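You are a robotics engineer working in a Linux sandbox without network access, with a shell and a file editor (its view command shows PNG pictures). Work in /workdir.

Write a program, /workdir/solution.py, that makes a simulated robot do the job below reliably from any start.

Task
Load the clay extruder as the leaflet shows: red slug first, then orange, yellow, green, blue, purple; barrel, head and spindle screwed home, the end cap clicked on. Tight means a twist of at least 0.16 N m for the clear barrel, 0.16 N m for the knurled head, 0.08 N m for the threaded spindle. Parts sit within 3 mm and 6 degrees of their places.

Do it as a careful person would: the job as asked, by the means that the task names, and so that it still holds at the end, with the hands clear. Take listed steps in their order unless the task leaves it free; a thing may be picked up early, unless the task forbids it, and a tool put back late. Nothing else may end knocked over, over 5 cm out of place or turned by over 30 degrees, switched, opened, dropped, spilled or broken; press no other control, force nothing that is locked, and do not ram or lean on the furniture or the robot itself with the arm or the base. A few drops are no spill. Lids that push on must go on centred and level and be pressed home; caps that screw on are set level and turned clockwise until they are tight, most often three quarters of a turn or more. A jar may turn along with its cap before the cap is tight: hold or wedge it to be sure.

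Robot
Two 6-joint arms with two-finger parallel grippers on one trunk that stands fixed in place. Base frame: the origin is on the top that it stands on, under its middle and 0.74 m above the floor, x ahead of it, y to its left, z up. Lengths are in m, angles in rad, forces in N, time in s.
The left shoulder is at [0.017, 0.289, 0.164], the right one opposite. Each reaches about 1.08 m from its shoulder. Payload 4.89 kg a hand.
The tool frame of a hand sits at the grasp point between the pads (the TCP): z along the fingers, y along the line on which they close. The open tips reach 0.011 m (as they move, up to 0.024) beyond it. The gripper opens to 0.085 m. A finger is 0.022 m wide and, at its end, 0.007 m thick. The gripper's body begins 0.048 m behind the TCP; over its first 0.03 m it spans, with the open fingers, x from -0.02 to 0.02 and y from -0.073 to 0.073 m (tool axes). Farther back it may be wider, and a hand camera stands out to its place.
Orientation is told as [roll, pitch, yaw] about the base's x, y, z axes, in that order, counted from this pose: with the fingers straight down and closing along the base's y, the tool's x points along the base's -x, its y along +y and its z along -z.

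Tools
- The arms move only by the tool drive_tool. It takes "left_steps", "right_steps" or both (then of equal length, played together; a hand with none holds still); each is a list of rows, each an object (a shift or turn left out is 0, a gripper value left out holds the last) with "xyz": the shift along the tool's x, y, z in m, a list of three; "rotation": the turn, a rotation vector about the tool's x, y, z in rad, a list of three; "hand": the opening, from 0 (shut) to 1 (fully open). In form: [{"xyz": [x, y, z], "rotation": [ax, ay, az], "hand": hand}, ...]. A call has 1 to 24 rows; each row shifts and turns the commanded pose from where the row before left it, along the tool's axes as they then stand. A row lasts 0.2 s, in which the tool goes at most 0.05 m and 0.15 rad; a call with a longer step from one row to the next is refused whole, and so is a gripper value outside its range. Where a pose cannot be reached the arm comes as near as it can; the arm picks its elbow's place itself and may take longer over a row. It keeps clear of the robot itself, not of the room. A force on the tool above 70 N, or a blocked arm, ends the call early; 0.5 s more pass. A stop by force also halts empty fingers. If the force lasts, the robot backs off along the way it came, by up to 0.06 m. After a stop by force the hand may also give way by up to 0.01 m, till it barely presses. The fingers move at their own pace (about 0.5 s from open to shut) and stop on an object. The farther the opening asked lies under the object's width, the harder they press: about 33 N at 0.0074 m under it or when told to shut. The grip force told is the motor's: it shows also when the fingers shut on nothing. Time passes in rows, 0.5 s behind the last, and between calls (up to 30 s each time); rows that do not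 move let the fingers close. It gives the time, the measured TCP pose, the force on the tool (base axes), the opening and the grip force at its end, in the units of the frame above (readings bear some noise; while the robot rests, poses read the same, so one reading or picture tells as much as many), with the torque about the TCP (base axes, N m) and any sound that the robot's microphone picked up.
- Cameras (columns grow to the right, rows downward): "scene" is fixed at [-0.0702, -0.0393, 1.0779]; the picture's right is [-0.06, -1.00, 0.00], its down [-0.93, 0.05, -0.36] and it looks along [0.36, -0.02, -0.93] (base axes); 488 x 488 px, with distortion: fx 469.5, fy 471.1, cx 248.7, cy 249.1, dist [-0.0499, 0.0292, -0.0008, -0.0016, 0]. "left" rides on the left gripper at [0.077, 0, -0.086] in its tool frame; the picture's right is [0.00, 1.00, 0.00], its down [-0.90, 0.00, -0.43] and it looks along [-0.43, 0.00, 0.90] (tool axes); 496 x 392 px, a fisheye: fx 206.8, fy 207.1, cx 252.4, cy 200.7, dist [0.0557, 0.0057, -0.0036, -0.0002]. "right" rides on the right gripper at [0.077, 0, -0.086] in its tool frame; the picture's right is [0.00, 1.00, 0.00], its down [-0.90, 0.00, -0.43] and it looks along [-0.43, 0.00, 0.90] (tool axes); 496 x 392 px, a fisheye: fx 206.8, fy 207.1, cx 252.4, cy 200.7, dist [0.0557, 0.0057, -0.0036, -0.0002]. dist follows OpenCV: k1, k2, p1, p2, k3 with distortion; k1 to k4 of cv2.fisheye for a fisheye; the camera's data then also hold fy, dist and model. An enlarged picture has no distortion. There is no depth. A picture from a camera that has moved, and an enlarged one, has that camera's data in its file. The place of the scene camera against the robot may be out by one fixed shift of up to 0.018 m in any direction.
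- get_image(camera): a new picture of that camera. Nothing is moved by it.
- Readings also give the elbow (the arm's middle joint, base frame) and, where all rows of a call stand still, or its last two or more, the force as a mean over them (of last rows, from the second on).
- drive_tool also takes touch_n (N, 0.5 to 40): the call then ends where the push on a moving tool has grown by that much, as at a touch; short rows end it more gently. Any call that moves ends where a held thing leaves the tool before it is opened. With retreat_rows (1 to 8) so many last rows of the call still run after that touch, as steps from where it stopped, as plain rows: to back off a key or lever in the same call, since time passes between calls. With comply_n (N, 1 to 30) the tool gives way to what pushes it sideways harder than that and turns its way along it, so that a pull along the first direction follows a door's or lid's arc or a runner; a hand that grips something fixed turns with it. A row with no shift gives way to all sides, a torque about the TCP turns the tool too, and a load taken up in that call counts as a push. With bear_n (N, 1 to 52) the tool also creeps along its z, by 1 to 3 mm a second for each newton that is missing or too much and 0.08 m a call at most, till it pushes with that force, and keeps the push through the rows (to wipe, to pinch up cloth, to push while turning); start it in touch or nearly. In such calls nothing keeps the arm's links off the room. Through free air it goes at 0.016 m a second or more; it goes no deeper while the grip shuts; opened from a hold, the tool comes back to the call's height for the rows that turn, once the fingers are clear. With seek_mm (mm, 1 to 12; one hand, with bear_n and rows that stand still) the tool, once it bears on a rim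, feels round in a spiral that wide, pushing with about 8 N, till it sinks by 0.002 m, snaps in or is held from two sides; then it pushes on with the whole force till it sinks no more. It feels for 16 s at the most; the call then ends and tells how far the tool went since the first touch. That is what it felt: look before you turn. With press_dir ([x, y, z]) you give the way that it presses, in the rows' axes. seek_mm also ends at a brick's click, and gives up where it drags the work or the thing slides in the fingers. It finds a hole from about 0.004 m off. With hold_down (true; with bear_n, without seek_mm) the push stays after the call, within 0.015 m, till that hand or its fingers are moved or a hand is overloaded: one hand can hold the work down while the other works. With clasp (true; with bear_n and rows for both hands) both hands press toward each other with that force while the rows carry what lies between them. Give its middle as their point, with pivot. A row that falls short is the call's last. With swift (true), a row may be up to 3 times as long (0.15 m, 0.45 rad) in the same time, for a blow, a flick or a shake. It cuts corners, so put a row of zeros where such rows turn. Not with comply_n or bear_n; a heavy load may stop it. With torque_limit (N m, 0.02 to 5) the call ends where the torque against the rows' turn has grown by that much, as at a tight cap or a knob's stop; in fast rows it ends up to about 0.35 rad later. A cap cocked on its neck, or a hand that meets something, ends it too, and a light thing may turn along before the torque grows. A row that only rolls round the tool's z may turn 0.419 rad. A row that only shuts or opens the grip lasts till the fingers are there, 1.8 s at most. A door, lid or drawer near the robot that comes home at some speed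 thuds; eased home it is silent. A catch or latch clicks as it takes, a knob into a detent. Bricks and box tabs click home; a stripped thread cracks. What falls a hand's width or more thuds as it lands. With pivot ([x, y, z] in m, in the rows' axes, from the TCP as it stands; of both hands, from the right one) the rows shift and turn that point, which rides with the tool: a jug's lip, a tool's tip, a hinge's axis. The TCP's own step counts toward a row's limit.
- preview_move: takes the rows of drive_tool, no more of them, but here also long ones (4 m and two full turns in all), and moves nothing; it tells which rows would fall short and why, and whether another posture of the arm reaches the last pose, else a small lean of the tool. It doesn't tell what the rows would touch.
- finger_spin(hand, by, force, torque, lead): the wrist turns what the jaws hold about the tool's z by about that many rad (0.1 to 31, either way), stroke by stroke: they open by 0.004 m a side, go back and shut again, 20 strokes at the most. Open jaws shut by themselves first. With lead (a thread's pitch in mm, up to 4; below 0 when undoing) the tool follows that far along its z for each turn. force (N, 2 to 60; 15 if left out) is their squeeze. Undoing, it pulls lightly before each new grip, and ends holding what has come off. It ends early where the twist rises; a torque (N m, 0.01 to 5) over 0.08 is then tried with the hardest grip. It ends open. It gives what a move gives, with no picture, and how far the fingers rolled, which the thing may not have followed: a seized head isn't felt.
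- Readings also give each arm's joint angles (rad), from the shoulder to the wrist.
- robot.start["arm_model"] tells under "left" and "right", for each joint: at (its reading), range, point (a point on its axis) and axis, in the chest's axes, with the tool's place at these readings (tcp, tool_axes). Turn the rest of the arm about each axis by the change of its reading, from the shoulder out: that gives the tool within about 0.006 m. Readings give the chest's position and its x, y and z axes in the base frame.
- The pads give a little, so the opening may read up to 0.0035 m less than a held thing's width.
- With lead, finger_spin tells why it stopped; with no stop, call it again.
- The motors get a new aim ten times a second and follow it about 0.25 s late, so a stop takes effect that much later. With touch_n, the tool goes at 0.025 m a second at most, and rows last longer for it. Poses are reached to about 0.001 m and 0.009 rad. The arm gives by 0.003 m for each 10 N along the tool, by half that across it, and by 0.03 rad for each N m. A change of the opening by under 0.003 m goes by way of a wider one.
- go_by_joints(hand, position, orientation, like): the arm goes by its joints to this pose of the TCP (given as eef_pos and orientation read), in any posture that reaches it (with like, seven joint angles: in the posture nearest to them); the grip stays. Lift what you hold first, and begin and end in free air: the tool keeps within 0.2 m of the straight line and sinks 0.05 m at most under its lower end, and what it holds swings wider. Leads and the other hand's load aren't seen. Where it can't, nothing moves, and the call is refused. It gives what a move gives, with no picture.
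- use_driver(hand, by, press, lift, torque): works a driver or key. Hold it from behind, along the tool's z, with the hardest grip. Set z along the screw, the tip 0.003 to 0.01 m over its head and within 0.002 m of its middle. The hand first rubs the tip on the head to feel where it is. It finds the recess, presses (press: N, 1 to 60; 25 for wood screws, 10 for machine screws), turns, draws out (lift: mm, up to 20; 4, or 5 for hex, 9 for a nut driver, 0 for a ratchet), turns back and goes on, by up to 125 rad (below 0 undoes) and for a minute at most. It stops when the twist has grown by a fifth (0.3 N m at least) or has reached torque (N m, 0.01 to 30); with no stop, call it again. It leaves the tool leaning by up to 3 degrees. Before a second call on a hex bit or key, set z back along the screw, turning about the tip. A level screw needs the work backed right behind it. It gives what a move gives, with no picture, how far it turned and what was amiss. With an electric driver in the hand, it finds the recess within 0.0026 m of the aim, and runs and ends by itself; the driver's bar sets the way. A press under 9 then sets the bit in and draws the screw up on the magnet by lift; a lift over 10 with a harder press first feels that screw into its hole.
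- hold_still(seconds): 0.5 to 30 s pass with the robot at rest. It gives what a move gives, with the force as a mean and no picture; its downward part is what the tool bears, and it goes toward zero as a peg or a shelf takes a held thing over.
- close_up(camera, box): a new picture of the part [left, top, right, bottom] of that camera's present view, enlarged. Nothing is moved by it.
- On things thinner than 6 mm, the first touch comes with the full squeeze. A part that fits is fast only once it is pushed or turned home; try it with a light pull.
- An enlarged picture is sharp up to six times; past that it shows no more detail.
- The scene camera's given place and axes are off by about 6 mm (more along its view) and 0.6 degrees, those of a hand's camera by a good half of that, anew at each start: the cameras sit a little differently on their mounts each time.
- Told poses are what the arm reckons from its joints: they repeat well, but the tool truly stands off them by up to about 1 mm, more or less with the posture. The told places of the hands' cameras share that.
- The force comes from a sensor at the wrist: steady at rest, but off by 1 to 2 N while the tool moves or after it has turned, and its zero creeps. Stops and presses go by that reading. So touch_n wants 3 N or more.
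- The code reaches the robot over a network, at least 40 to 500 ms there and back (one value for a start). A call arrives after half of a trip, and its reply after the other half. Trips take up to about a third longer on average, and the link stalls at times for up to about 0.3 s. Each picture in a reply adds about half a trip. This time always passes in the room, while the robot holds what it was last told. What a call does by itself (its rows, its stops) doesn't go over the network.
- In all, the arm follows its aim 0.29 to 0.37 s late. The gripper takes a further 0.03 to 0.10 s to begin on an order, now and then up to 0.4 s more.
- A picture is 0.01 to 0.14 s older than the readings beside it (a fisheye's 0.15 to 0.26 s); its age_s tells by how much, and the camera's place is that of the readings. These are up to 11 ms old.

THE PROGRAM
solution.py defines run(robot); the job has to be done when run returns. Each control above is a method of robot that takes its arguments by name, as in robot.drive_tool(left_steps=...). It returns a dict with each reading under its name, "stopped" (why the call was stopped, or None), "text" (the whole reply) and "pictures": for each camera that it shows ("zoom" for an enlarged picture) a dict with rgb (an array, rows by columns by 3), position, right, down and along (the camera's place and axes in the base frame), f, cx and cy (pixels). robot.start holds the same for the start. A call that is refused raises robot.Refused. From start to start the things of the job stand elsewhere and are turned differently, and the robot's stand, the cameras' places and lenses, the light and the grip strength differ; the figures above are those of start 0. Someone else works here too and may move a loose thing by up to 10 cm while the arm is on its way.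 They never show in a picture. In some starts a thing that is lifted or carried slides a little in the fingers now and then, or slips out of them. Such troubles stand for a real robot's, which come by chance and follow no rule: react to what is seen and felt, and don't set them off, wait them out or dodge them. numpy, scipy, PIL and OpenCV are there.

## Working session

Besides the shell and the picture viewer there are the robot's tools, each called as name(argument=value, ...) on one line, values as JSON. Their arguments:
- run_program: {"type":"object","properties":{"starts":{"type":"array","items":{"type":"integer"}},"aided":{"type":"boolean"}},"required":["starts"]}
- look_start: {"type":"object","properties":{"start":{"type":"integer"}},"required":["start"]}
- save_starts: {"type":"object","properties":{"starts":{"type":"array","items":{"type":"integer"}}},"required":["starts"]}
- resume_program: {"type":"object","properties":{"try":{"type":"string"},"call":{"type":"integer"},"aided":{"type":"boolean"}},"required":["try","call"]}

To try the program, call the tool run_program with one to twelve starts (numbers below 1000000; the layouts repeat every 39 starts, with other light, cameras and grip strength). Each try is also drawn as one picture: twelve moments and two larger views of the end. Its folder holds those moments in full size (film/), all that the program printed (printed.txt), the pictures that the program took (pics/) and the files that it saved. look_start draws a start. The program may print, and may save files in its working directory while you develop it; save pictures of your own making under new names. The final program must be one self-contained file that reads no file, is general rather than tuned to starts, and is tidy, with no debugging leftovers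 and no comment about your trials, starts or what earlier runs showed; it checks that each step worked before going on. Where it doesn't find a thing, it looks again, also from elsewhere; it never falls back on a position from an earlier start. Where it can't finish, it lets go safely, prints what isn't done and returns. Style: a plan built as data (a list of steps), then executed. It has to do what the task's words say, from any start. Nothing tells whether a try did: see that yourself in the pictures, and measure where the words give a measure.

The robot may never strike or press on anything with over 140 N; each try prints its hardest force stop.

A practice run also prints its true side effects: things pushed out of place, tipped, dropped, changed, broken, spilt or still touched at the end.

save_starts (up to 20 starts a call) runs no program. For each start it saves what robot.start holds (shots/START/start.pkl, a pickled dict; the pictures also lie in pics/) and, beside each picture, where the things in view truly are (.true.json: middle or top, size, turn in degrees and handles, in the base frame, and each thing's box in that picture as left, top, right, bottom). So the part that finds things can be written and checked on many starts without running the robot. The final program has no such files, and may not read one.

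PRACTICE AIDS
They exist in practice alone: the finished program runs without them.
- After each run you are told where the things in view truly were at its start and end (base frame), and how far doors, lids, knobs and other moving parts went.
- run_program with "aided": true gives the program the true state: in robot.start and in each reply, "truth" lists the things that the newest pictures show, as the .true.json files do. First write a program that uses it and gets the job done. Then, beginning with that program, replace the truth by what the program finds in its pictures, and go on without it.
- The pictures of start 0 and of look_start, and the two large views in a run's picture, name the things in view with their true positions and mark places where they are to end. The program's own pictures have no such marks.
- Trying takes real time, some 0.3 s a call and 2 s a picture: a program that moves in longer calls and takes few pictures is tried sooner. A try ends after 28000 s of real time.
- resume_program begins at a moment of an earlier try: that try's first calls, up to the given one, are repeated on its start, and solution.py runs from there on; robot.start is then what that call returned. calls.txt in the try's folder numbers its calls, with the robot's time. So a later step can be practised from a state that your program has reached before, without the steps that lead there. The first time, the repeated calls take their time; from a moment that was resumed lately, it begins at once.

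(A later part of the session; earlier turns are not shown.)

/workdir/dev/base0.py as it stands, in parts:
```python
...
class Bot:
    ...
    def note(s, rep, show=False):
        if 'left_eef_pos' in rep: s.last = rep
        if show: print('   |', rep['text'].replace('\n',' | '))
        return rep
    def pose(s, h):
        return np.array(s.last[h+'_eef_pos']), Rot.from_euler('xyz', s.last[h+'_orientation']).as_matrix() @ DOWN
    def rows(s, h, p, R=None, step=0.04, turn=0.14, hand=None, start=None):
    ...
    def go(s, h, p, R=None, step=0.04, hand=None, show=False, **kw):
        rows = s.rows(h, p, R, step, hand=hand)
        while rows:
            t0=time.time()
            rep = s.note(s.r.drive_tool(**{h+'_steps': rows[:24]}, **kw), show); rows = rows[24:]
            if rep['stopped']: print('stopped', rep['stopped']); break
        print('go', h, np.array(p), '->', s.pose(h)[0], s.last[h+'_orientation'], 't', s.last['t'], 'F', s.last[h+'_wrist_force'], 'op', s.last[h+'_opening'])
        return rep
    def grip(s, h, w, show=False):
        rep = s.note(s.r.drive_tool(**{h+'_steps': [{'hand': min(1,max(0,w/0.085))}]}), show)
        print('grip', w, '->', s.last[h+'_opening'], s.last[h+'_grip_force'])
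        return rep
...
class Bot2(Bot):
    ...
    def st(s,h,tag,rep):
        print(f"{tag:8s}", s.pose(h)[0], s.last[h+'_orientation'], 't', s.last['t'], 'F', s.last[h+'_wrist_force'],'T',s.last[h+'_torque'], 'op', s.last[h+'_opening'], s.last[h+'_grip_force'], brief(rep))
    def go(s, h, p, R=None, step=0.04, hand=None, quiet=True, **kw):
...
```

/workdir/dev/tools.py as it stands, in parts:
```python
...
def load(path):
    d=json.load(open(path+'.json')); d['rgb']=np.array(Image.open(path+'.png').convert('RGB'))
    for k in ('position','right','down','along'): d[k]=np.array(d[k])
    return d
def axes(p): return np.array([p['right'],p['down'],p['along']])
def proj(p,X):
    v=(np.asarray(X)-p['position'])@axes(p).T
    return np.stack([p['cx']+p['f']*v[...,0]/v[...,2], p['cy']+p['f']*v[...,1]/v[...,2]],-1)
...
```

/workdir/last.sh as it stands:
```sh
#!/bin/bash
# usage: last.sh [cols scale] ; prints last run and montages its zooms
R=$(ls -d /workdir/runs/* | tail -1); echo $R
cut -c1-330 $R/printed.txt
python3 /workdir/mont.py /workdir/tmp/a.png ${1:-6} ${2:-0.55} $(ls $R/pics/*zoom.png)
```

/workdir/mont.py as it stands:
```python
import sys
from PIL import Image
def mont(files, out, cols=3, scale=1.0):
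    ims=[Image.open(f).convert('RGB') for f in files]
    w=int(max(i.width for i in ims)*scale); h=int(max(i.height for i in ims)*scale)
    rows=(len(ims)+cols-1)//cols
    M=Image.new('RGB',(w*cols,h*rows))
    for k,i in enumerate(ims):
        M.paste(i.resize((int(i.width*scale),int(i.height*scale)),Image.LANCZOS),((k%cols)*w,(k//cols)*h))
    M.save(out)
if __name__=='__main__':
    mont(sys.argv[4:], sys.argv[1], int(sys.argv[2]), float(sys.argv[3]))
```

```bash
cd /workdir; ./last.sh 5 0.65; tail -3 $(ls -d runs/* | tail -1)/calls.txt
```

```text
/workdir/runs/007_start0
go       [ 0.3605 -0.2999  0.0239] [0.0, -0.004, 0.0] t 11.6 F [-0.4, 0.4, -0.6] T [-0.06, -0.1, 0.02] op 0.0 26.0 stopped in row 10 (right hand): the force on the tool changed by as much as was asked; the commanded pose now lies on the row's line, as far along as the tool got
hold_still [ 0.3605 -0.2999  0.0241] [0.0, -0.004, 0.0] t 12.7 F [-0.3, 0.4, -0.5] T [-0.05, -0.06, 0.01] op 0.0 25.2 
go       [ 0.3604 -0.3     0.0243] [0.0, -0.002, 0.0] t 17.6 F [0.3, 0.4, 1.3] T [-0.07, -0.01, 0.02] op 0.0221 0.1 stopped in row 11 (right hand): the force on the tool changed by as much as was asked; the commanded pose now lies on the row's line, as far along as the tool got
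hold_still [ 0.3604 -0.3     0.0243] [0.0, -0.002, 0.0] t 18.7 F [0.0, -0.1, 0.7] T [-0.01, -0.01, 0.02] op 0.0221 0.0 
go       [ 0.3595 -0.3006  0.0228] [0.0, -0.002, 0.0] t 23.5 F [0.2, -0.6, 2.0] T [0.09, 0.0, 0.02] op 0.0381 0.1 stopped in row 11 (right hand): the force on the tool changed by as much as was asked; the commanded pose now lies on the row's line, as far along as the tool got
hold_still [ 0.3594 -0.3006  0.0228] [0.0, -0.002, 0.0] t 24.7 F [-0.1, -0.3, 0.9] T [0.02, -0.03, 0.03] op 0.0381 0.0 
go       [ 0.3604 -0.2998  0.0202] [0.0, -0.002, 0.0] t 29.9 F [0.7, 0.4, 1.1] T [-0.04, 0.04, 0.02] op 0.0547 0.0 stopped in row 12 (right hand): the force on the tool changed by as much as was asked; the commanded pose now lies on the row's line, as far along as the tool got
hold_still [ 0.3603 -0.2999  0.0202] [0.0, -0.004, 0.0] t 31.1 F [0.9, 0.2, 0.7] T [-0.03, 0.1, 0.01] op 0.0547 0.3 
go       [ 0.2107 -0.0503  0.0861] [0.0, -0.004, 0.0] t 40.4 F [0.2, -0.7, 0.1] T [0.1, 0.01, -0.02] op 0.0221 0.0 stopped in row 13 (right hand): the force on the tool changed by as much as was asked; the commanded pose now lies on the row's line, as far along as the tool got
hold_still [ 0.2107 -0.0503  0.0861] [0.0, -0.004, 0.0] t 41.5 F [0.5, -0.4, -0.1] T [0.04, 0.08, -0.03] op 0.0221 0.0 
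go       [0.2181 0.1691 0.2005] [-0.009, 0.002, 0.0] t 45.9 F [0.8, -0.5, -0.3] T [0.07, 0.11, -0.04] op 0.0381 0.0 right hand out of reach, approached as far as the arm can: row 7 (row 7: the arm would meet the other arm; short by 0.016 m and 0.0 rad) | stops so far: 1 | stopped in row 8 (left hand): the arm was blocked (arm ne
go       [0.2179 0.1867 0.1702] [-0.009, 0.002, 0.0] t 47.0 F [-0.3, -1.0, -0.2] T [0.14, -0.08, -0.05] op 0.0381 0.0 right hand out of reach, approached as far as the arm can: row 2 (row 2: the arm would meet the other arm; short by 0.035 m and 0.0 rad) | stops so far: 1
go       [0.2181 0.1866 0.1704] [-0.009, 0.002, 0.0] t 48.0 F [0.0, -0.7, -0.1] T [0.09, -0.03, -0.05] op 0.0381 0.1 right hand out of reach, approached as far as the arm can: row 1 (row 1: the arm would meet the other arm; short by 0.01 m and 0.0 rad) | stops so far: 1
grip 0 -> 0.0 25.8
go       [0.2183 0.1887 0.1673] [-0.009, 0.002, 0.0] t 50.0 F [0.8, -0.1, -0.1] T [0.03, 0.1, -0.04] op 0.0 26.4 right hand out of reach, approached as far as the arm can: row 1 (row 1: the arm would meet the other arm; short by 0.011 m and 0.0 rad) | stops so far: 1
go       [0.2184 0.1886 0.1674] [-0.009, 0.002, 0.0] t 51.0 F [0.8, -0.4, 0.0] T [0.07, 0.09, -0.05] op 0.0 26.6 right hand out of reach, approached as far as the arm can: row 1 (row 1: the arm would meet the other arm; short by 0.039 m and 0.0 rad) | stops so far: 1
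go       [ 0.211  -0.0502  0.1993] [-0.005, 0.002, 0.0] t 53.3 F [0.0, 0.0, 0.1] T [-0.01, 0.01, -0.05] op 0.0 26.4 stops so far: 1
go       [ 0.2114 -0.0504  0.1078] [-0.01, 0.004, 0.0] t 54.6 F [-0.3, -0.3, -0.6] T [0.04, -0.05, -0.02] op 0.0 26.1 stops so far: 1
go       [ 0.2115 -0.0506  0.0861] [-0.009, 0.002, 0.0] t 58.0 F [0.3, 0.1, 0.4] T [-0.01, 0.05, -0.01] op 0.0 26.4 stops so far: 1 | stopped in row 13 (right hand): the force on the tool changed by as much as was asked; the commanded pose now lies on the row's line, as far along as the tool got
hold_still [ 0.2115 -0.0506  0.0861] [-0.009, 0.002, 0.0] t 59.1 F [0.9, -0.2, 0.6] T [0.02, 0.14, -0.02] op 0.0 26.1 stops so far: 1
drive_tool [ 0.2014 -0.051   0.0859] [-0.002, 0.012, 0.021] t 75.0 F [1.8, -5.8, 9.2] T [-0.11, 0.08, -0.01] op 0.0 26.4 the right tool went since the first touch: [-0.0101, -0.0006, 0.0] | stops so far: 1
grip 0.032 -> 0.032 0.0
go       [ 0.2108 -0.0508  0.1467] [0.002, 0.019, 0.021] t 77.8 F [0.1, -0.1, -0.5] T [0.02, 0.0, 0.0] op 0.032 0.1 stops so far: 1
   TRUE brass die ([0.221, 0.259, 0.006], 63.0, 0, [0.0, 0.011])
go       [ 0.2106 -0.05    0.2003] [0.002, 0.019, 0.021] t 79.3 F [0.3, -0.1, -0.9] T [0.03, 0.03, 0.0] op 0.032 0.0 stops so far: 1
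go       [0.3629 0.1035 0.2   ] [-0.007, 0.003, -0.004] t 81.3 F [0.5, 0.3, -0.4] T [-0.04, 0.03, -0.01] op 0.0448 0.0 stops so far: 1
go       [0.3623 0.1038 0.0455] [-0.005, 0.002, -0.004] t 82.8 F [0.1, 0.3, -0.5] T [-0.02, 0.01, 0.01] op 0.0448 0.1 stops so far: 1
go       [0.3621 0.1032 0.026 ] [-0.005, 0.002, -0.004] t 84.0 F [1.3, 0.5, -0.4] T [-0.06, 0.15, -0.02] op 0.0448 0.1 stops so far: 1
grip 0 -> 0.0285 33.3
go       [0.3621 0.1036 0.0558] [-0.004, 0.002, -0.004] t 86.9 F [0.1, 0.2, -0.7] T [-0.01, 0.01, 0.0] op 0.0285 32.9 stops so far: 1
go       [0.3619 0.1033 0.2003] [-0.004, 0.002, -0.004] t 88.4 F [0.4, 0.3, -0.6] T [-0.03, 0.06, 0.0] op 0.0285 32.3 stops so far: 1
go       [ 0.2108 -0.0497  0.1997] [-0.004, 0.0, -0.004] t 90.5 F [0.6, 0.3, -0.2] T [-0.03, 0.08, -0.02] op 0.0285 32.9 stops so far: 1
go       [ 0.2114 -0.0503  0.1122] [-0.004, 0.002, -0.004] t 91.8 F [0.0, 0.7, -0.3] T [-0.1, -0.03, -0.02] op 0.0285 33.2 stops so far: 1
go       [ 0.2114 -0.0499  0.0883] [-0.004, 0.002, -0.004] t 95.4 F [0.2, -0.7, 0.5] T [0.13, 0.04, 0.03] op 0.0285 33.2 stops so far: 1 | stopped in row 14 (right hand): the force on the tool changed by as much as was asked; the commanded pose now lies on the row's line, as far along as the tool got
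hold_still [ 0.2114 -0.0499  0.0883] [-0.004, 0.002, -0.004] t 96.5 F [0.4, -0.9, 0.4] T [0.15, 0.07, 0.02] op 0.0285 33.2 stops so far: 1
drive_tool [ 0.2133 -0.0477  0.0869] [0.0, 0.002, -0.014] t 114.0 F [-1.4, 1.0, 7.2] T [0.09, 0.1, -0.01] op 0.0275 32.4 the right tool went since the first touch: [0.0018, 0.0022, -0.0014] | stops so far: 1
grip 0.04 -> 0.04 0.1
go       [ 0.2111 -0.0513  0.1474] [0.001, 0.0, 0.002] t 117.0 F [0.4, 0.4, -0.5] T [-0.03, 0.07, 0.01] op 0.04 0.0 stops so far: 1
   TRUE brass die ([0.221, 0.259, 0.006], 63.0, 0, [0.0, 0.011])
   TRUE seal ring ([0.212, -0.048, 0.066], -179.0, 0, [0.062, 0.07])
go       [ 0.2106 -0.0516  0.2478] [0.001, 0.0, 0.002] t 118.6 F [0.5, -0.4, -1.3] T [0.06, 0.08, -0.01] op 0.04 0.0 stops so far: 1
go       [0.1394 0.1146 0.247 ] [-0.007, -0.003, 0.01] t 120.4 F [0.2, -0.5, -0.5] T [0.08, 0.03, 0.02] op 0.0448 0.0 right hand out of reach, approached as far as the arm can: row 5 (row 5: the arm would meet the other arm; short by 0.017 m and 0.0 rad) | stops so far: 1
go       [0.1344 0.1326 0.1268] [-0.005, -0.002, 0.011] t 121.9 F [0.3, -0.1, 0.0] T [0.04, 0.02, 0.04] op 0.0448 0.1 stops so far: 1
go       [0.1345 0.1332 0.1068] [-0.004, -0.002, 0.011] t 123.0 F [0.4, -0.1, -0.3] T [0.02, 0.06, 0.02] op 0.0448 0.1 stops so far: 1
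grip 0 -> 0.0275 32.7
go       [0.1347 0.133  0.1363] [-0.004, -0.002, 0.011] t 125.9 F [1.1, -0.6, -1.3] T [0.1, 0.17, 0.01] op 0.0275 32.3 stops so far: 1
go       [0.1355 0.1325 0.1977] [-0.005, -0.002, 0.011] t 127.1 F [0.3, -0.7, -1.2] T [0.1, 0.05, 0.01] op 0.0275 32.6 right hand out of reach, approached as far as the arm can: row 2 (row 2: the arm would meet the other arm; short by 0.014 m and 0.0 rad) | stops so far: 1
go       [ 0.2104 -0.0512  0.2497] [-0.004, -0.002, 0.011] t 129.4 F [0.8, 0.5, -1.2] T [-0.08, 0.14, 0.01] op 0.0275 32.6 stops so far: 1
go       [ 0.2104 -0.0505  0.1945] [-0.004, -0.002, 0.011] t 130.5 F [0.8, -0.8, -0.7] T [0.11, 0.12, 0.01] op 0.0275 32.4 stops so far: 1
go       [ 0.2109 -0.0501  0.1771] [-0.005, -0.002, 0.011] t 133.4 F [-0.4, -0.6, 0.7] T [0.04, -0.01, 0.01] op 0.0275 32.6 stops so far: 1 | stopped in row 11 (right hand): the force on the tool changed by as much as was asked; the commanded pose now lies on the row's line, as far along as the tool got
hold_still [ 0.2109 -0.0501  0.1771] [-0.004, -0.002, 0.011] t 134.7 F [-0.8, -0.9, 0.4] T [0.09, -0.08, 0.0] op 0.0275 33.0 stops so far: 1
   TRUE clear barrel ([0.211, -0.051, 0.126], 0.0, 0, [0.07, 0.181])
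drive_tool [ 0.2108 -0.0476  0.1694] [0.032, -0.03, 0.01] t 140.5 F [-0.5, 0.3, 1.1] T [-0.01, -0.13, 0.01] op 0.0275 32.6 the right tool went since the first touch: [-0.0004, 0.0024, -0.0075] | stops so far: 1 | stopped in row 3 (right hand): it sank and bears again, or is held from two sides; the commanded pose is now the meas
   TRUE clear barrel ([0.212, -0.046, 0.118], 0.0, 2, [0.062, 0.175])
82 140.5 s drive_tool
83 140.6 s close_up
84 140.8 s get_image
```

View /workdir/tmp/a.png

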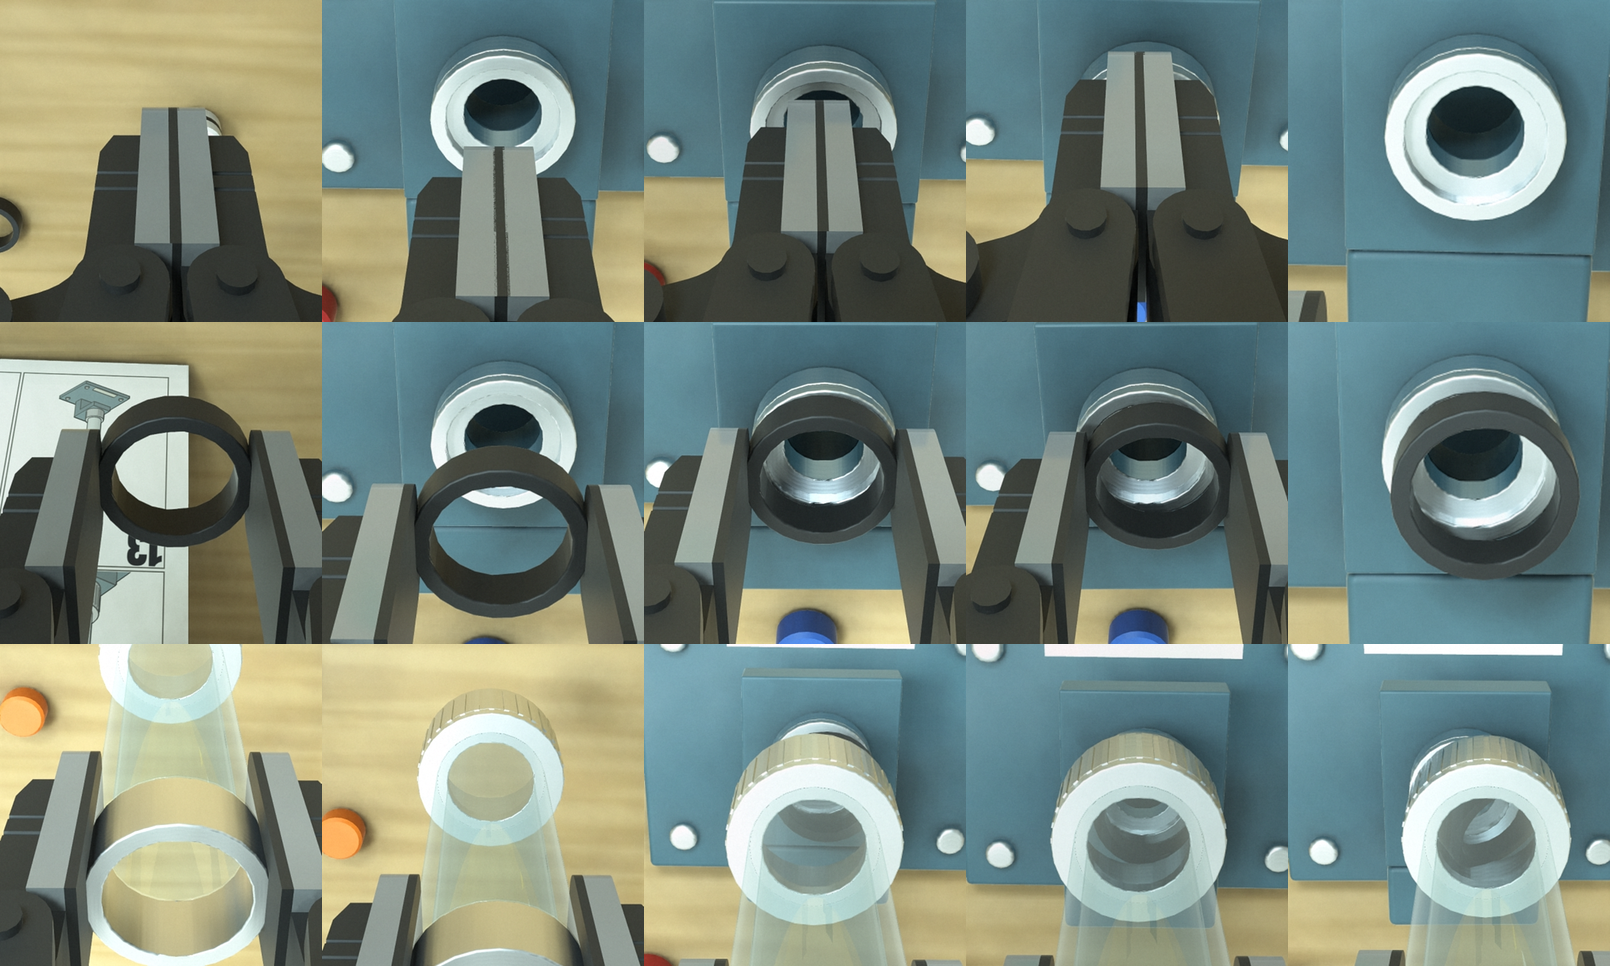

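```bash
cd /workdir; grep -m1 blocked runs/007_start0/printed.txt | cut -c250-; cat >> dev/tools.py <<'EOF'
def projany(p,X):
    v=(np.asarray(X,float)-p['position'])@axes(p).T
    if p.get('model')=='fisheye':
        r=np.hypot(v[...,0],v[...,1]); th=np.arctan2(r,v[...,2]); k=p['dist']
        s=th*(1+k[0]*th**2+k[1]*th**4+k[2]*th**6+k[3]*th**8)/np.maximum(r,1e-9)
        return np.stack([p['cx']+p['f']*v[...,0]*s,p['cy']+p['fy']*v[...,1]*s],-1)
    if p.get('model')=='radial':
        x,y=v[...,0]/v[...,2],v[...,1]/v[...,2]; k=p['dist']; r=x*x+y*y; s=1+k[0]*r+k[1]*r*r
        return np.stack([p['cx']+p['f']*(x*s+2*k[2]*x*y+k[3]*(r+2*x*x)),p['cy']+p['fy']*(y*s+k[2]*(r+2*y*y)+2*k[3]*x*y)],-1)
    return proj(p,X)
def planeview(p,o,ex,ey,w,h,res,grid=0.05):
    a,b=np.meshgrid(np.arange(0,w,res),np.arange(0,h,res))
    X=np.array(o)+a[...,None]*np.array(ex)+b[...,None]*np.array(ey)
    uv=projany(p,X).astype(np.float32); im=cv2.remap(p['rgb'],uv[...,0],uv[...,1],cv2.INTER_CUBIC)
    if grid:
        n=int(round(grid/res)); im[::n,::2]=(255,0,0); im[::2,::n]=(255,0,0)
    return im
EOF
python3 - <<'EOF'
import sys; sys.path.insert(0,'dev')
from tools import *
L=lambda s:load(f'shots/{s}/pics/000_scene')
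print(L(24)['position'],L(10)['position'])
a=planeview(L(24),[-0.2,0,0.6],[1,0,0],[0,0,-1],0.4,0.65,0.001)
b=planeview(L(10),[-0.2,0,0.6],[1,0,0],[0,0,-1],0.4,0.65,0.001)
c=np.vstack([planeview(L(s),[0.15,0.15,0.1],[0,-1,0],[-1,0,0],0.3,0.325,0.001)[:325] for s in (3,12)])
d=np.vstack([planeview(L(s),[0.15,0.15,0.0],[0,-1,0],[-1,0,0],0.3,0.325,0.001)[:325] for s in (24,10)])
Image.fromarray(np.hstack([a[:650],b[:650],c,d])).save('tmp/a.png')
EOF
```

```text
ad) | stops so far: 1 | stopped in row 8 (left hand): the arm was blocked (arm near the other arm); the commanded pose is now the measured one
[-0.1258 -1.1712  0.6595] [-0.3309  0.3703  0.6042]
```

View /workdir/tmp/a.png

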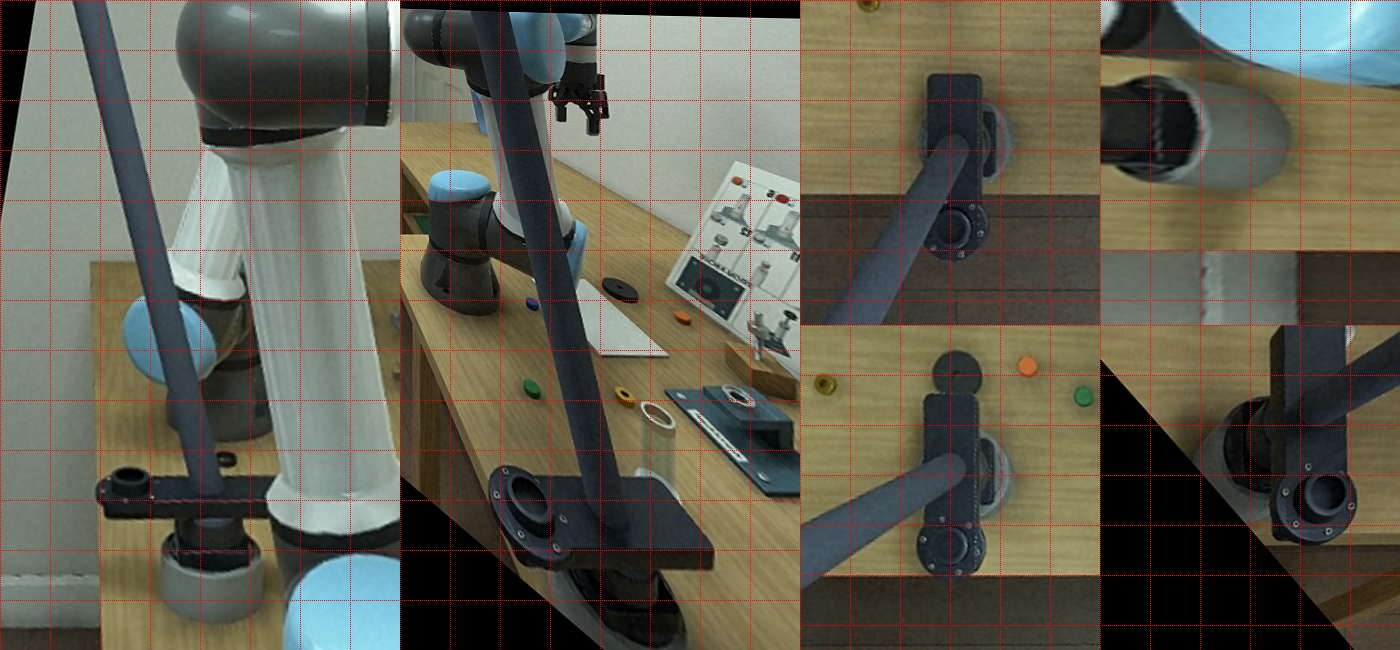

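```bash
cd /workdir; mkdir -p src; cat > src/k0.py <<'EOF'
import cv2
import numpy as np
from scipy.optimize import least_squares
from scipy.spatial.transform import Rotation
UP = np.array([0.0, 0.0, 1.0])
FINGERS_DOWN = np.diag([-1.0, 1.0, -1.0])
MAX_OPENING = 0.085
CAMERA_IN_TOOL = np.array([0.077, 0.0, -0.086])

def unit(v):
    return v / np.linalg.norm(v, axis=-1, keepdims=True)

def turn(vector):
    return Rotation.from_rotvec(vector).as_matrix()

def tool_axes(yaw, lean=0.0):
    return turn(UP * yaw) @ FINGERS_DOWN @ turn([0.0, lean, 0.0])

def tip_reach(opening):
    return float(np.interp(opening, [0.0, 0.022, 0.038, 0.055, 0.085], [0.024, 0.024, 0.0228, 0.0202, 0.011]))

def hand_spheres(opening):
    """Spheres (x, y, z, radius; tool frame) that cover the gripper and its camera."""
    side, tip = opening / 2, tip_reach(opening)
    finger = [(x, side + 0.004, tip - 0.004, 0.004) for x in (-0.0075, 0.0, 0.0075)]
    finger += [(x, side + 0.006, tip - 0.013, 0.006) for x in (-0.006, 0.006)]
    finger += [(x, side + 0.008, tip - 0.026, 0.008) for x in (-0.005, 0.005)]
    finger += [(0.0, side + 0.014, tip - 0.041, 0.014), (0.0, side + 0.018, tip - 0.056, 0.018),
               (0.0, 0.046, -0.062, 0.021), (0.0, 0.048, -0.085, 0.022)]
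    body = [(0.0, 0.0, -0.072, 0.026), (0.0, 0.0, -0.105, 0.041), (0.0, 0.0, -0.13, 0.042),
            (0.05, 0.0, -0.115, 0.026), (0.08, 0.0, -0.097, 0.028)]
    return np.array(finger + [(x, -y, z, r) for x, y, z, r in finger] + body)

class Chain:
    """Closed-form kinematics of one arm. The left arm is the mirror image of the right one."""

    UPPER, FORE, SHOULDER, ELBOW, OFFSET, WRIST, TOOL = 0.425, 0.392, 0.138, 0.007, 0.134, 0.1, 0.242

    def __init__(self, hand, start):
        model = start['arm_model'][hand]
        self.mirror = np.array([1.0, 1.0 if hand == 'right' else -1.0, 1.0])
        self.base = np.add(model['point'][0], start['chest position'])
        self.limits = np.delete(np.array(model['range']), 2, 0)

    def frames(self, q):
        q = np.atleast_2d(q)
        sin, cos = (lambda a: np.sin(a)[:, None]), (lambda a: np.cos(a)[:, None])
        ahead = cos(q[:, 0]) * [1, 0, 0] + sin(q[:, 0]) * [0, 1, 0]
        across = np.cross(UP, ahead)
        fore, pitch = q[:, 1] + q[:, 2], q[:, 1] + q[:, 2] - q[:, 3]
        elbow = self.ELBOW * across + self.UPPER * (sin(q[:, 1]) * ahead + cos(q[:, 1]) * UP)
        wrist1 = elbow + self.FORE * (sin(fore) * ahead + cos(fore) * UP)
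        wrist2 = wrist1 + (self.OFFSET - self.ELBOW) * across
        link = cos(pitch) * ahead - sin(pitch) * UP
        wrist3 = wrist2 + self.WRIST * link
        z = cos(q[:, 4]) * across - sin(q[:, 4]) * np.cross(link, across)
        x = -cos(q[:, 5]) * link - sin(q[:, 5]) * np.cross(z, link)
        axes = np.stack([x, np.cross(z, x), z], -1) * np.outer(self.mirror, self.mirror)
        points = np.stack([elbow, wrist1, wrist2, wrist3, wrist3 + self.TOOL * z]) * self.mirror + self.base
        return points, across * self.mirror, axes

    def forward(self, q):
        points, _, axes = self.frames(q)
        return points[-1], axes

    def inverse(self, p, axes):
        """Joint angles with the elbow up; NaN where the pose is out of reach."""
        axes = np.reshape(axes, (-1, 3, 3)) * np.outer(self.mirror, self.mirror)
        x, z = axes[..., 0], axes[..., 2]
        dot = lambda a, b: (a * b).sum(-1)
        wrist3 = (np.atleast_2d(p) - self.base) * self.mirror - self.TOOL * z
        with np.errstate(invalid='ignore', divide='ignore'):
            q0 = np.arctan2(wrist3[:, 1], wrist3[:, 0]) - np.arcsin(self.OFFSET / np.hypot(*wrist3[:, :2].T))
            q0 = (q0 + np.pi) % (2 * np.pi) - np.pi
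            ahead = np.stack([np.cos(q0), np.sin(q0), 0 * q0], -1)
            across = np.cross(UP, ahead)
            q4 = np.arccos(dot(z, across))
            pitch = np.arctan2(-dot(z, ahead), -z[..., 2])
            link = np.cos(pitch)[:, None] * ahead - np.sin(pitch)[:, None] * UP
            wrist2 = wrist3 - self.WRIST * link
            out, up = dot(wrist2, ahead), wrist2[:, 2]
            q2 = np.arccos((out ** 2 + up ** 2 - self.UPPER ** 2 - self.FORE ** 2) / (2 * self.UPPER * self.FORE))
            q1 = np.arctan2(out, up) - np.arctan2(self.FORE * np.sin(q2), self.UPPER + self.FORE * np.cos(q2))
            q5 = np.arctan2(-dot(x, np.cross(z, link)), -dot(x, link))
        return np.stack([q0, q1, q2, q1 + q2 - pitch, q4, q5], -1)

    def allows(self, q, spare=0.08):
        inside = ((q > self.limits[:, 0] + spare) & (q < self.limits[:, 1] - spare)).all(-1)
        return inside & (q[..., 2] > 0.35) & (np.sin(q[..., 4]) > 0.35)

    def spheres(self, q, tool):
        """The links as spheres: those up to the elbow, the forearm's, and those from the wrist on."""
        (elbow, wrist1, wrist2, wrist3, tcp), across, axes = self.frames(q)
        base = np.broadcast_to(self.base, elbow.shape)
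        z, shoulder = axes[..., 2], self.SHOULDER * across

        def row(a, b, count, radius):
            centres = a[:, None] + (b - a)[:, None] * np.linspace(0, 1, count)[:, None]
            return np.concatenate([centres, np.full(centres.shape[:2] + (1,), radius)], -1)

        root = [row(base - 0.15 * UP, base - 0.12 * UP, 2, 0.075), row(base - 0.06 * UP, base + 0.03 * UP, 3, 0.062),
                row(base + 0.4 * shoulder, base + 1.15 * shoulder, 4, 0.063),
                row(base + shoulder, elbow + shoulder, 10, 0.054), row(elbow, elbow + 1.1 * shoulder, 4, 0.062)]
        held = np.einsum('nij,kj->nki', axes, tool[:, :3]) + tcp[:, None]
        end = [row(wrist1 - 0.02 * across, wrist2, 5, 0.044), row(wrist2 + 0.2 * (wrist2 - wrist3), wrist3, 4, 0.044),
               row(wrist3 - 0.025 * z, wrist3 + 0.085 * z, 4, 0.044),
               np.concatenate([held, np.broadcast_to(tool[:, 3:], held.shape[:2] + (1,))], -1)]
        return np.concatenate(root, 1), row(elbow, wrist1, 11, 0.042), np.concatenate(end, 1)

def gap_between(a, b):
    """Smallest gap between two sets of spheres, pose by pose."""
    distance = np.linalg.norm(a[..., :, None, :3] - b[..., None, :, :3], axis=-1)
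    return (distance - a[..., :, None, 3] - b[..., None, :, 3]).min((-1, -2))

def box_distance(points, centre, half, yaw=0.0):
    outside = np.abs((points - centre) @ turn(UP * yaw)) - half
    return np.linalg.norm(np.maximum(outside, 0), axis=-1) + np.minimum(outside.max(-1), 0)

def post_distance(points, xy, radius, top):
    out, up = np.linalg.norm(points[..., :2] - xy[:2], axis=-1) - radius, points[..., 2] - top
    return np.hypot(np.maximum(out, 0), np.maximum(up, 0)) + np.minimum(np.maximum(out, up), 0)

def trunk_distance(points):
    mast = unit(np.array([-0.22, 0.0, 1.0]))
    offset = points - 0.1 * UP
    to_mast = np.linalg.norm(offset - np.maximum(offset @ mast, 0)[..., None] * mast, axis=-1) - 0.02
    return np.minimum.reduce([to_mast, post_distance(points, np.zeros(2), 0.051, 0.09),
                              box_distance(points, [-0.018, 0.0, 0.097], [0.096, 0.03, 0.013])])
EOF
cat > dev/e4.py <<'EOF'
def run(robot):
    b = Bot2(robot); C={h:Chain(h,robot.start) for h in ('left','right')}
    def qof(h): return C[h].inverse(*b.cmd[h])[0]
    def rowsfor(h,P,A,start):
        out=[]; p0,R0=start
        for p,R in zip(P,A):
            out.append({'xyz':(R0.T@(p-p0)).tolist(),'rotation':Rot.from_matrix(R0.T@R).as_rotvec().tolist()}); p0,R0=p,R
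        return out
    def goq(h,q):
        q0=qof(h); n=int(np.abs(q-q0).max()/0.06)+2
        P,A=C[h].forward(np.linspace(q0,q,n+1)[1:]); rows=rowsfor(h,P,A,b.cmd[h])
        while rows: rep=b.note(robot.drive_tool(**{h+'_steps':rows[:24]})); rows=rows[24:]
        b.cmd[h]=(P[-1],A[-1]); b.st(h,'goq',rep); print(q, rep[h+'_joint angles'])
    for h in C: print(qof(h), robot.start[h+'_joint angles'])
    for h in C: b.go(h,[*b.cmd[h][0][:2],0.42])
    goq('left',np.array([-2.5,-0.1,1.45,1.35,1.57,0]))
    goq('right',C['right'].inverse([0.3,-0.1,0.3],tool_axes(np.pi/2))[0])
    robot.get_image(camera='scene'); robot.get_image(camera='left'); robot.close_up(camera='scene',box=[170,150,370,350])
    goq('right',C['right'].inverse([0.3,-0.1,0.3],tool_axes(0))[0])
    rng=np.random.default_rng(0); log=[]; tool=hand_spheres(0.04); b.grip('right',0.04)
    h='right'; c=C[h]; q0=qof(h); other=np.concatenate(C['left'].spheres(qof('left'),hand_spheres(0.085)),1)
    while len(log)<900:
        k=len(log)%3
        a=rng.uniform(-1.7,1.7); cen=[(0,0),(0.06,-0.42),(0.06,0.42)][k]
        if k==2: a=rng.uniform(-1.7,0)
        r=rng.uniform(0.07,0.17) if k==0 else rng.uniform(0.11,0.27) if k==1 else rng.uniform(0.1,0.2)
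        p=np.array([cen[0]+r*np.cos(a),cen[1]+r*np.sin(a),rng.choice([0.028,0.028,0.11])]); R=tool_axes(rng.uniform(-np.pi,np.pi),rng.choice([0,0,0.3,-0.3,0.5,-0.5,0.7,-0.7]))
        P=p-np.outer(np.linspace(0.1,0,5),R[:,2]); Q=c.inverse(P,np.repeat(R[None],5,0))
        if not c.allows(Q).all(): continue
        Q=np.vstack([np.linspace(q0,Q[0],14)[1:-1],Q]); root,fore,end=c.spheres(Q,tool); mv=np.concatenate([root[:,5:],fore,end],1)
        g=np.stack([gap_between(end,root[:,:19]),gap_between(end[:,13:],fore),(trunk_distance(mv[...,:3])-mv[...,3]).min(1),gap_between(mv,other)],1)
        if not -0.015<g.min()<0.06 or g[:-5].min()<g[-5:].min(): continue
        P,A=c.forward(Q); rep=robot.preview_move(right_steps=rowsfor(h,P,A,b.cmd[h]))
        log.append((Q,g,rep['text']))
    pickle.dump(log,open('log.pkl','wb'))
EOF
cat src/k0.py dev/base0.py dev/e4.py > solution.py; python3 - <<'EOF'
import pickle,sys; exec(open('/workdir/src/k0.py').read())
s=pickle.load(open('/workdir/shots/0/start.pkl','rb'))
for h in ('left','right'):
    c=Chain(h,s); R=Rotation.from_euler('xyz',s[h+'_orientation']).as_matrix()@FINGERS_DOWN
    print(c.inverse(s[h+'_eef_pos'],R), s[h+'_joint angles'])
    q=np.array([[.3,.2,1.5,1.2,1.1,2.]]); print(c.inverse(*c.forward(q)))
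EOF
```

```text
[[0.31549847 0.16536666 1.55499859 1.71846521 1.57017195 0.31749788]] [0.316, 0.166, 0.0, 1.555, 1.719, 1.569, 0.318]
[[0.3 0.2 1.5 1.2 1.1 2. ]]
[[-0.33824322  0.00192036  1.674427    1.67634735  1.57079633 -0.33824322]] [-0.339, 0.002, 0.0, 1.676, 1.677, 1.571, -0.339]
[[0.3 0.2 1.5 1.2 1.1 2. ]]
```

run_program(starts=[0], aided=true)

```text
start 0: the program ran to its end; ended at 140 s after 911 calls; force stops 1, the hardest at 70 N; side effects: none; picture: runs/008_start0/film.png
truly, at the start (base frame, m): brass die middle [0.221, 0.259, 0.006], turned 63.0 degrees; seal ring middle [0.362, 0.103, 0.004], turned -172.0 degrees; red clay slug middle [0.316, -0.115, 0.006], turned -15.0 degrees; orange clay slug middle [0.211, 0.064, 0.006], turned -71.0 degrees; yellow clay slug middle [0.07, -0.263, 0.006], turned 34.0 degrees; green clay slug middle [0.106, -0.088, 0.006], turned 66.0 degrees; blue clay slug middle [0.326, -0.054, 0.006], turned -92.0 degrees; purple clay slug middle [0.327, 0.038, 0.006], turned -13.0 degrees; white piston middle [0.308, 0.2, 0.008], turned 56.0 degrees; hand wheel middle [0.324, -0.379, 0.006], turned 117.0 degrees; clear barrel middle [0.135, 0.132, 0.056], turned 0.0 degrees; knurled head middle [0.319, 0.334, 0.011], turned 106.0 degrees; threaded spindle middle [0.298, -0.217, 0.058], turned -65.0 degrees; teal end cap middle [0.148, -0.066, 0.008], turned -61.0 degrees; extruder leaflet middle [0.513, -0.102, 0.133], turned -92.0 degrees
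truly, at the end (base frame, m): brass die middle [0.221, 0.259, 0.006], turned 63.0 degrees; seal ring middle [0.362, 0.103, 0.004], turned -172.0 degrees; red clay slug middle [0.316, -0.115, 0.006], turned -15.0 degrees; orange clay slug middle [0.211, 0.064, 0.006], turned -71.0 degrees; yellow clay slug middle [0.07, -0.263, 0.006], turned 34.0 degrees; green clay slug middle [0.106, -0.088, 0.006], turned 66.0 degrees; blue clay slug middle [0.326, -0.054, 0.006], turned -92.0 degrees; purple clay slug middle [0.327, 0.038, 0.006], turned -13.0 degrees; white piston middle [0.308, 0.2, 0.008], turned 56.0 degrees; hand wheel middle [0.324, -0.379, 0.006], turned 117.0 degrees; clear barrel middle [0.135, 0.132, 0.056], turned 0.0 degrees; knurled head middle [0.319, 0.334, 0.011], turned 106.0 degrees; threaded spindle middle [0.298, -0.217, 0.058], turned -65.0 degrees; teal end cap middle [0.148, -0.066, 0.008], turned -61.0 degrees; extruder leaflet middle [0.513, -0.102, 0.133], turned -92.0 degrees; drilled pine block middle [0.298, -0.217, 0.018], turned -65.0 degrees
[0.3155 0.1654 1.555  1.7185 1.5702 0.3175] [0.316, 0.166, 0.0, 1.555, 1.719, 1.569, 0.318]
[-0.3382  0.0019  1.6744  1.6763  1.5708 -0.3382] [-0.339, 0.002, 0.0, 1.676, 1.677, 1.571, -0.339]
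goq      [0.2247 0.8147 0.4172] [-0.07, -0.034, 1.566] t 10.7 F [-0.4, 1.5, -1.2] T [-0.17, -0.02, 0.01] op 0.0851 0.0 stops so far: 1, the hardest at 70 N
[-2.5  -0.1   1.45  1.35  1.57  0.  ] [-1.534, -0.22, 0.0, 1.595, 1.41, 1.503, 0.031]
goq      [ 0.2996 -0.0993  0.3005] [-0.004, -0.004, 1.569] t 14.9 F [0.6, -0.6, -0.2] T [0.02, 0.19, -0.04] op 0.0851 0.0 stops so far: 1, the hardest at 70 N
[ 0.5855 -0.271   1.9222  1.6512  1.5708 -0.9853] [0.586, -0.272, 0.0, 1.923, 1.655, 1.569, -0.983]
goq      [ 0.3    -0.0994  0.3002] [0.002, -0.002, 0.0] t 22.4 F [0.4, -0.6, -0.1] T [0.09, 0.06, 0.0] op 0.0851 0.0 stops so far: 1, the hardest at 70 N
[ 0.5855 -0.271   1.9222  1.6512  1.5708  0.5855] [0.586, -0.271, 0.0, 1.922, 1.653, 1.571, 0.586]
grip 0.04 -> 0.0406 0.0
```

```bash
cd /workdir; R=runs/008_start0; ls $R/pics/*.png | tail -3; python3 mont.py tmp/a.png 3 1.1 $(ls $R/pics/*.png | tail -3); python3 - <<'EOF'
import pickle,numpy as np,re,collections
log=pickle.load(open('/workdir/runs/008_start0/log.pkl','rb'))
print(collections.Counter(re.sub(r'[-\d.,\[\]]+','',t)[:110] for _,_,t in log).most_common(8))
G=np.array([g.min(0) for _,g,_ in log]); bad=np.array(['short' in t and 'would fall short' in t for *_,t in log])
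for k,n in enumerate(['root','fore','trunk','other']):
    m=(G.argmin(1)==k)&(np.sort(G,1)[:,1]>0.02)
    print(n,[(round(lo,3),int((m&(G[:,k]>=lo)&(G[:,k]<lo+.01)&bad).sum()),int((m&(G[:,k]>=lo)&(G[:,k]<lo+.01)).sum())) for lo in np.arange(-.015,.06,.01).tolist()])
EOF
```

```text
runs/008_start0/pics/008_scene.png
runs/008_start0/pics/009_left.png
runs/008_start0/pics/010_zoom.png
[('every row is in reach', 590), ('right hand would fall short: row       (row : the arm would meet the other arm; short by  m and  rad; no clear', 53), ('right hand would fall short: row      (row : the arm would meet the other arm; short by  m and  rad; no clear ', 33), ('right hand would fall short: row         (row : the arm would meet the other arm; short by  m and  rad; no cle', 28), ("right hand would fall short: row  (row : the arm would meet the robot's body; short by  m and  rad; no clear p", 27), ("right hand would fall short: row   (row : the arm would meet the robot's body; short by  m and  rad; no clear ", 25), ('right hand would fall short: row        (row : the arm would meet the other arm; short by  m and  rad; no clea', 24), ('right hand would fall short: row     (row : the arm would meet the other arm; short by  m and  rad; no clear p', 24)]
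root [(-0.015, 10, 10), (-0.005, 11, 11), (0.005, 18, 21), (0.015, 11, 28), (0.025, 3, 60), (0.035, 0, 53), (0.045, 0, 44), (0.055, 0, 23)]
fore [(-0.015, 0, 0), (-0.005, 0, 0), (0.005, 0, 0), (0.015, 0, 0), (0.025, 0, 10), (0.035, 0, 2), (0.045, 0, 16), (0.055, 0, 6)]
trunk [(-0.015, 16, 66), (-0.005, 0, 54), (0.005, 0, 51), (0.015, 4, 48), (0.025, 6, 49), (0.035, 7, 48), (0.045, 3, 26), (0.055, 4, 14)]
other [(-0.015, 15, 15), (-0.005, 35, 35), (0.005, 34, 37), (0.015, 38, 45), (0.025, 21, 31), (0.035, 29, 37), (0.045, 19, 32), (0.055, 3, 4)]
```

View /workdir/tmp/a.png

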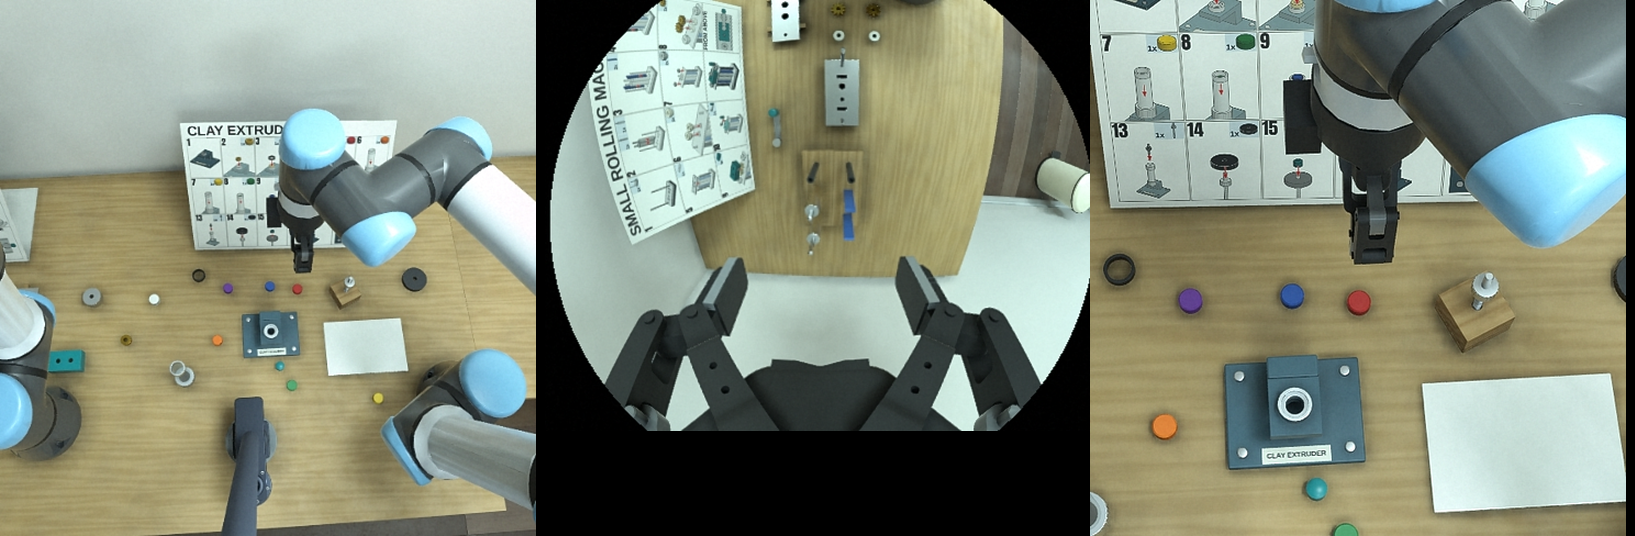

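```bash
cd /workdir; head -12 runs/008_start0/calls.txt; ls runs/008_start0/film; cat > dev/e5.py <<'EOF'
def run(robot):
    b = Bot2(robot); C={h:Chain(h,robot.start) for h in ('left','right')}
    for h in C: b.go(h,[*b.cmd[h][0][:2],0.42])
    h='left'
    b.go(h,[0.35,0.45,0.42],quiet=False)
    for R in (tool_axes(0,-1.2),tool_axes(0.9,-1.2),tool_axes(1.6,-1.0)):
        print(C[h].inverse(b.cmd[h][0],R))
    b.go(h,[0.35,0.45,0.5],tool_axes(0,1.2),quiet=False); robot.get_image(camera='left')
    b.go(h,[0.33,0.5,0.5],tool_axes(0.8,1.0),quiet=False); robot.get_image(camera='left')
    h='right'
    b.go(h,[0.35,-0.2,0.45],quiet=False)
    b.go(h,[0.35,-0.1,0.5],tool_axes(1.5,1.3),quiet=False); robot.get_image(camera='right')
    b.go(h,[0.35,-0.3,0.45],tool_axes(0,0),quiet=False)
    b.go(h,[0.35,-0.5,0.5],tool_axes(-1.2,1.0),quiet=False); robot.get_image(camera='right')
EOF
python3 - <<'EOF'
exec(open('/workdir/src/k0.py').read()); print(tool_axes(0,1.2).round(2))
EOF
cat src/k0.py dev/base0.py dev/e5.py > solution.py
```

```text
1 1.5 s drive_tool
2 2.9 s drive_tool
3 5.2 s drive_tool
4 10.7 s drive_tool
5 14.9 s drive_tool
6 15.0 s get_image
7 15.1 s get_image
8 15.3 s close_up
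9 20.9 s drive_tool
10 22.4 s drive_tool
11 23.8 s drive_tool
12 23.9 s preview_move
00_0s.png
01_11s.png
02_26s.png
03_36s.png
04_51s.png
05_61s.png
06_77s.png
07_87s.png
08_102s.png
09_113s.png
10_132s.png
11_140s.png
[[-0.36  0.   -0.93]
 [ 0.    1.    0.  ]
 [ 0.93  0.   -0.36]]
```

```bash
cd /workdir; sed -i 's/tool_axes(0,1.2),quiet/tool_axes(0,-0.7),quiet/; s/tool_axes(0.8,1.0)/tool_axes(1.3,-0.7)/; s/tool_axes(1.5,1.3)/tool_axes(2.2,-0.7)/; s/tool_axes(-1.2,1.0)/tool_axes(-1.9,-0.7)/' dev/e5.py; cat src/k0.py dev/base0.py dev/e5.py > solution.py; python3 - <<'EOF'
import sys; sys.path.insert(0,'dev')
from tools import *
ims=[]
for s in (0,2,5,9,10):
    ims.append(planeview(load(f'shots/{s}/pics/000_right'),[0.9,0.0,0.0],[0,-1,0],[-1,0,0],0.6,0.6,0.002,0.1))
Image.fromarray(np.hstack(ims)).save('tmp/b.png')
EOF
```

```text
(no output)
```

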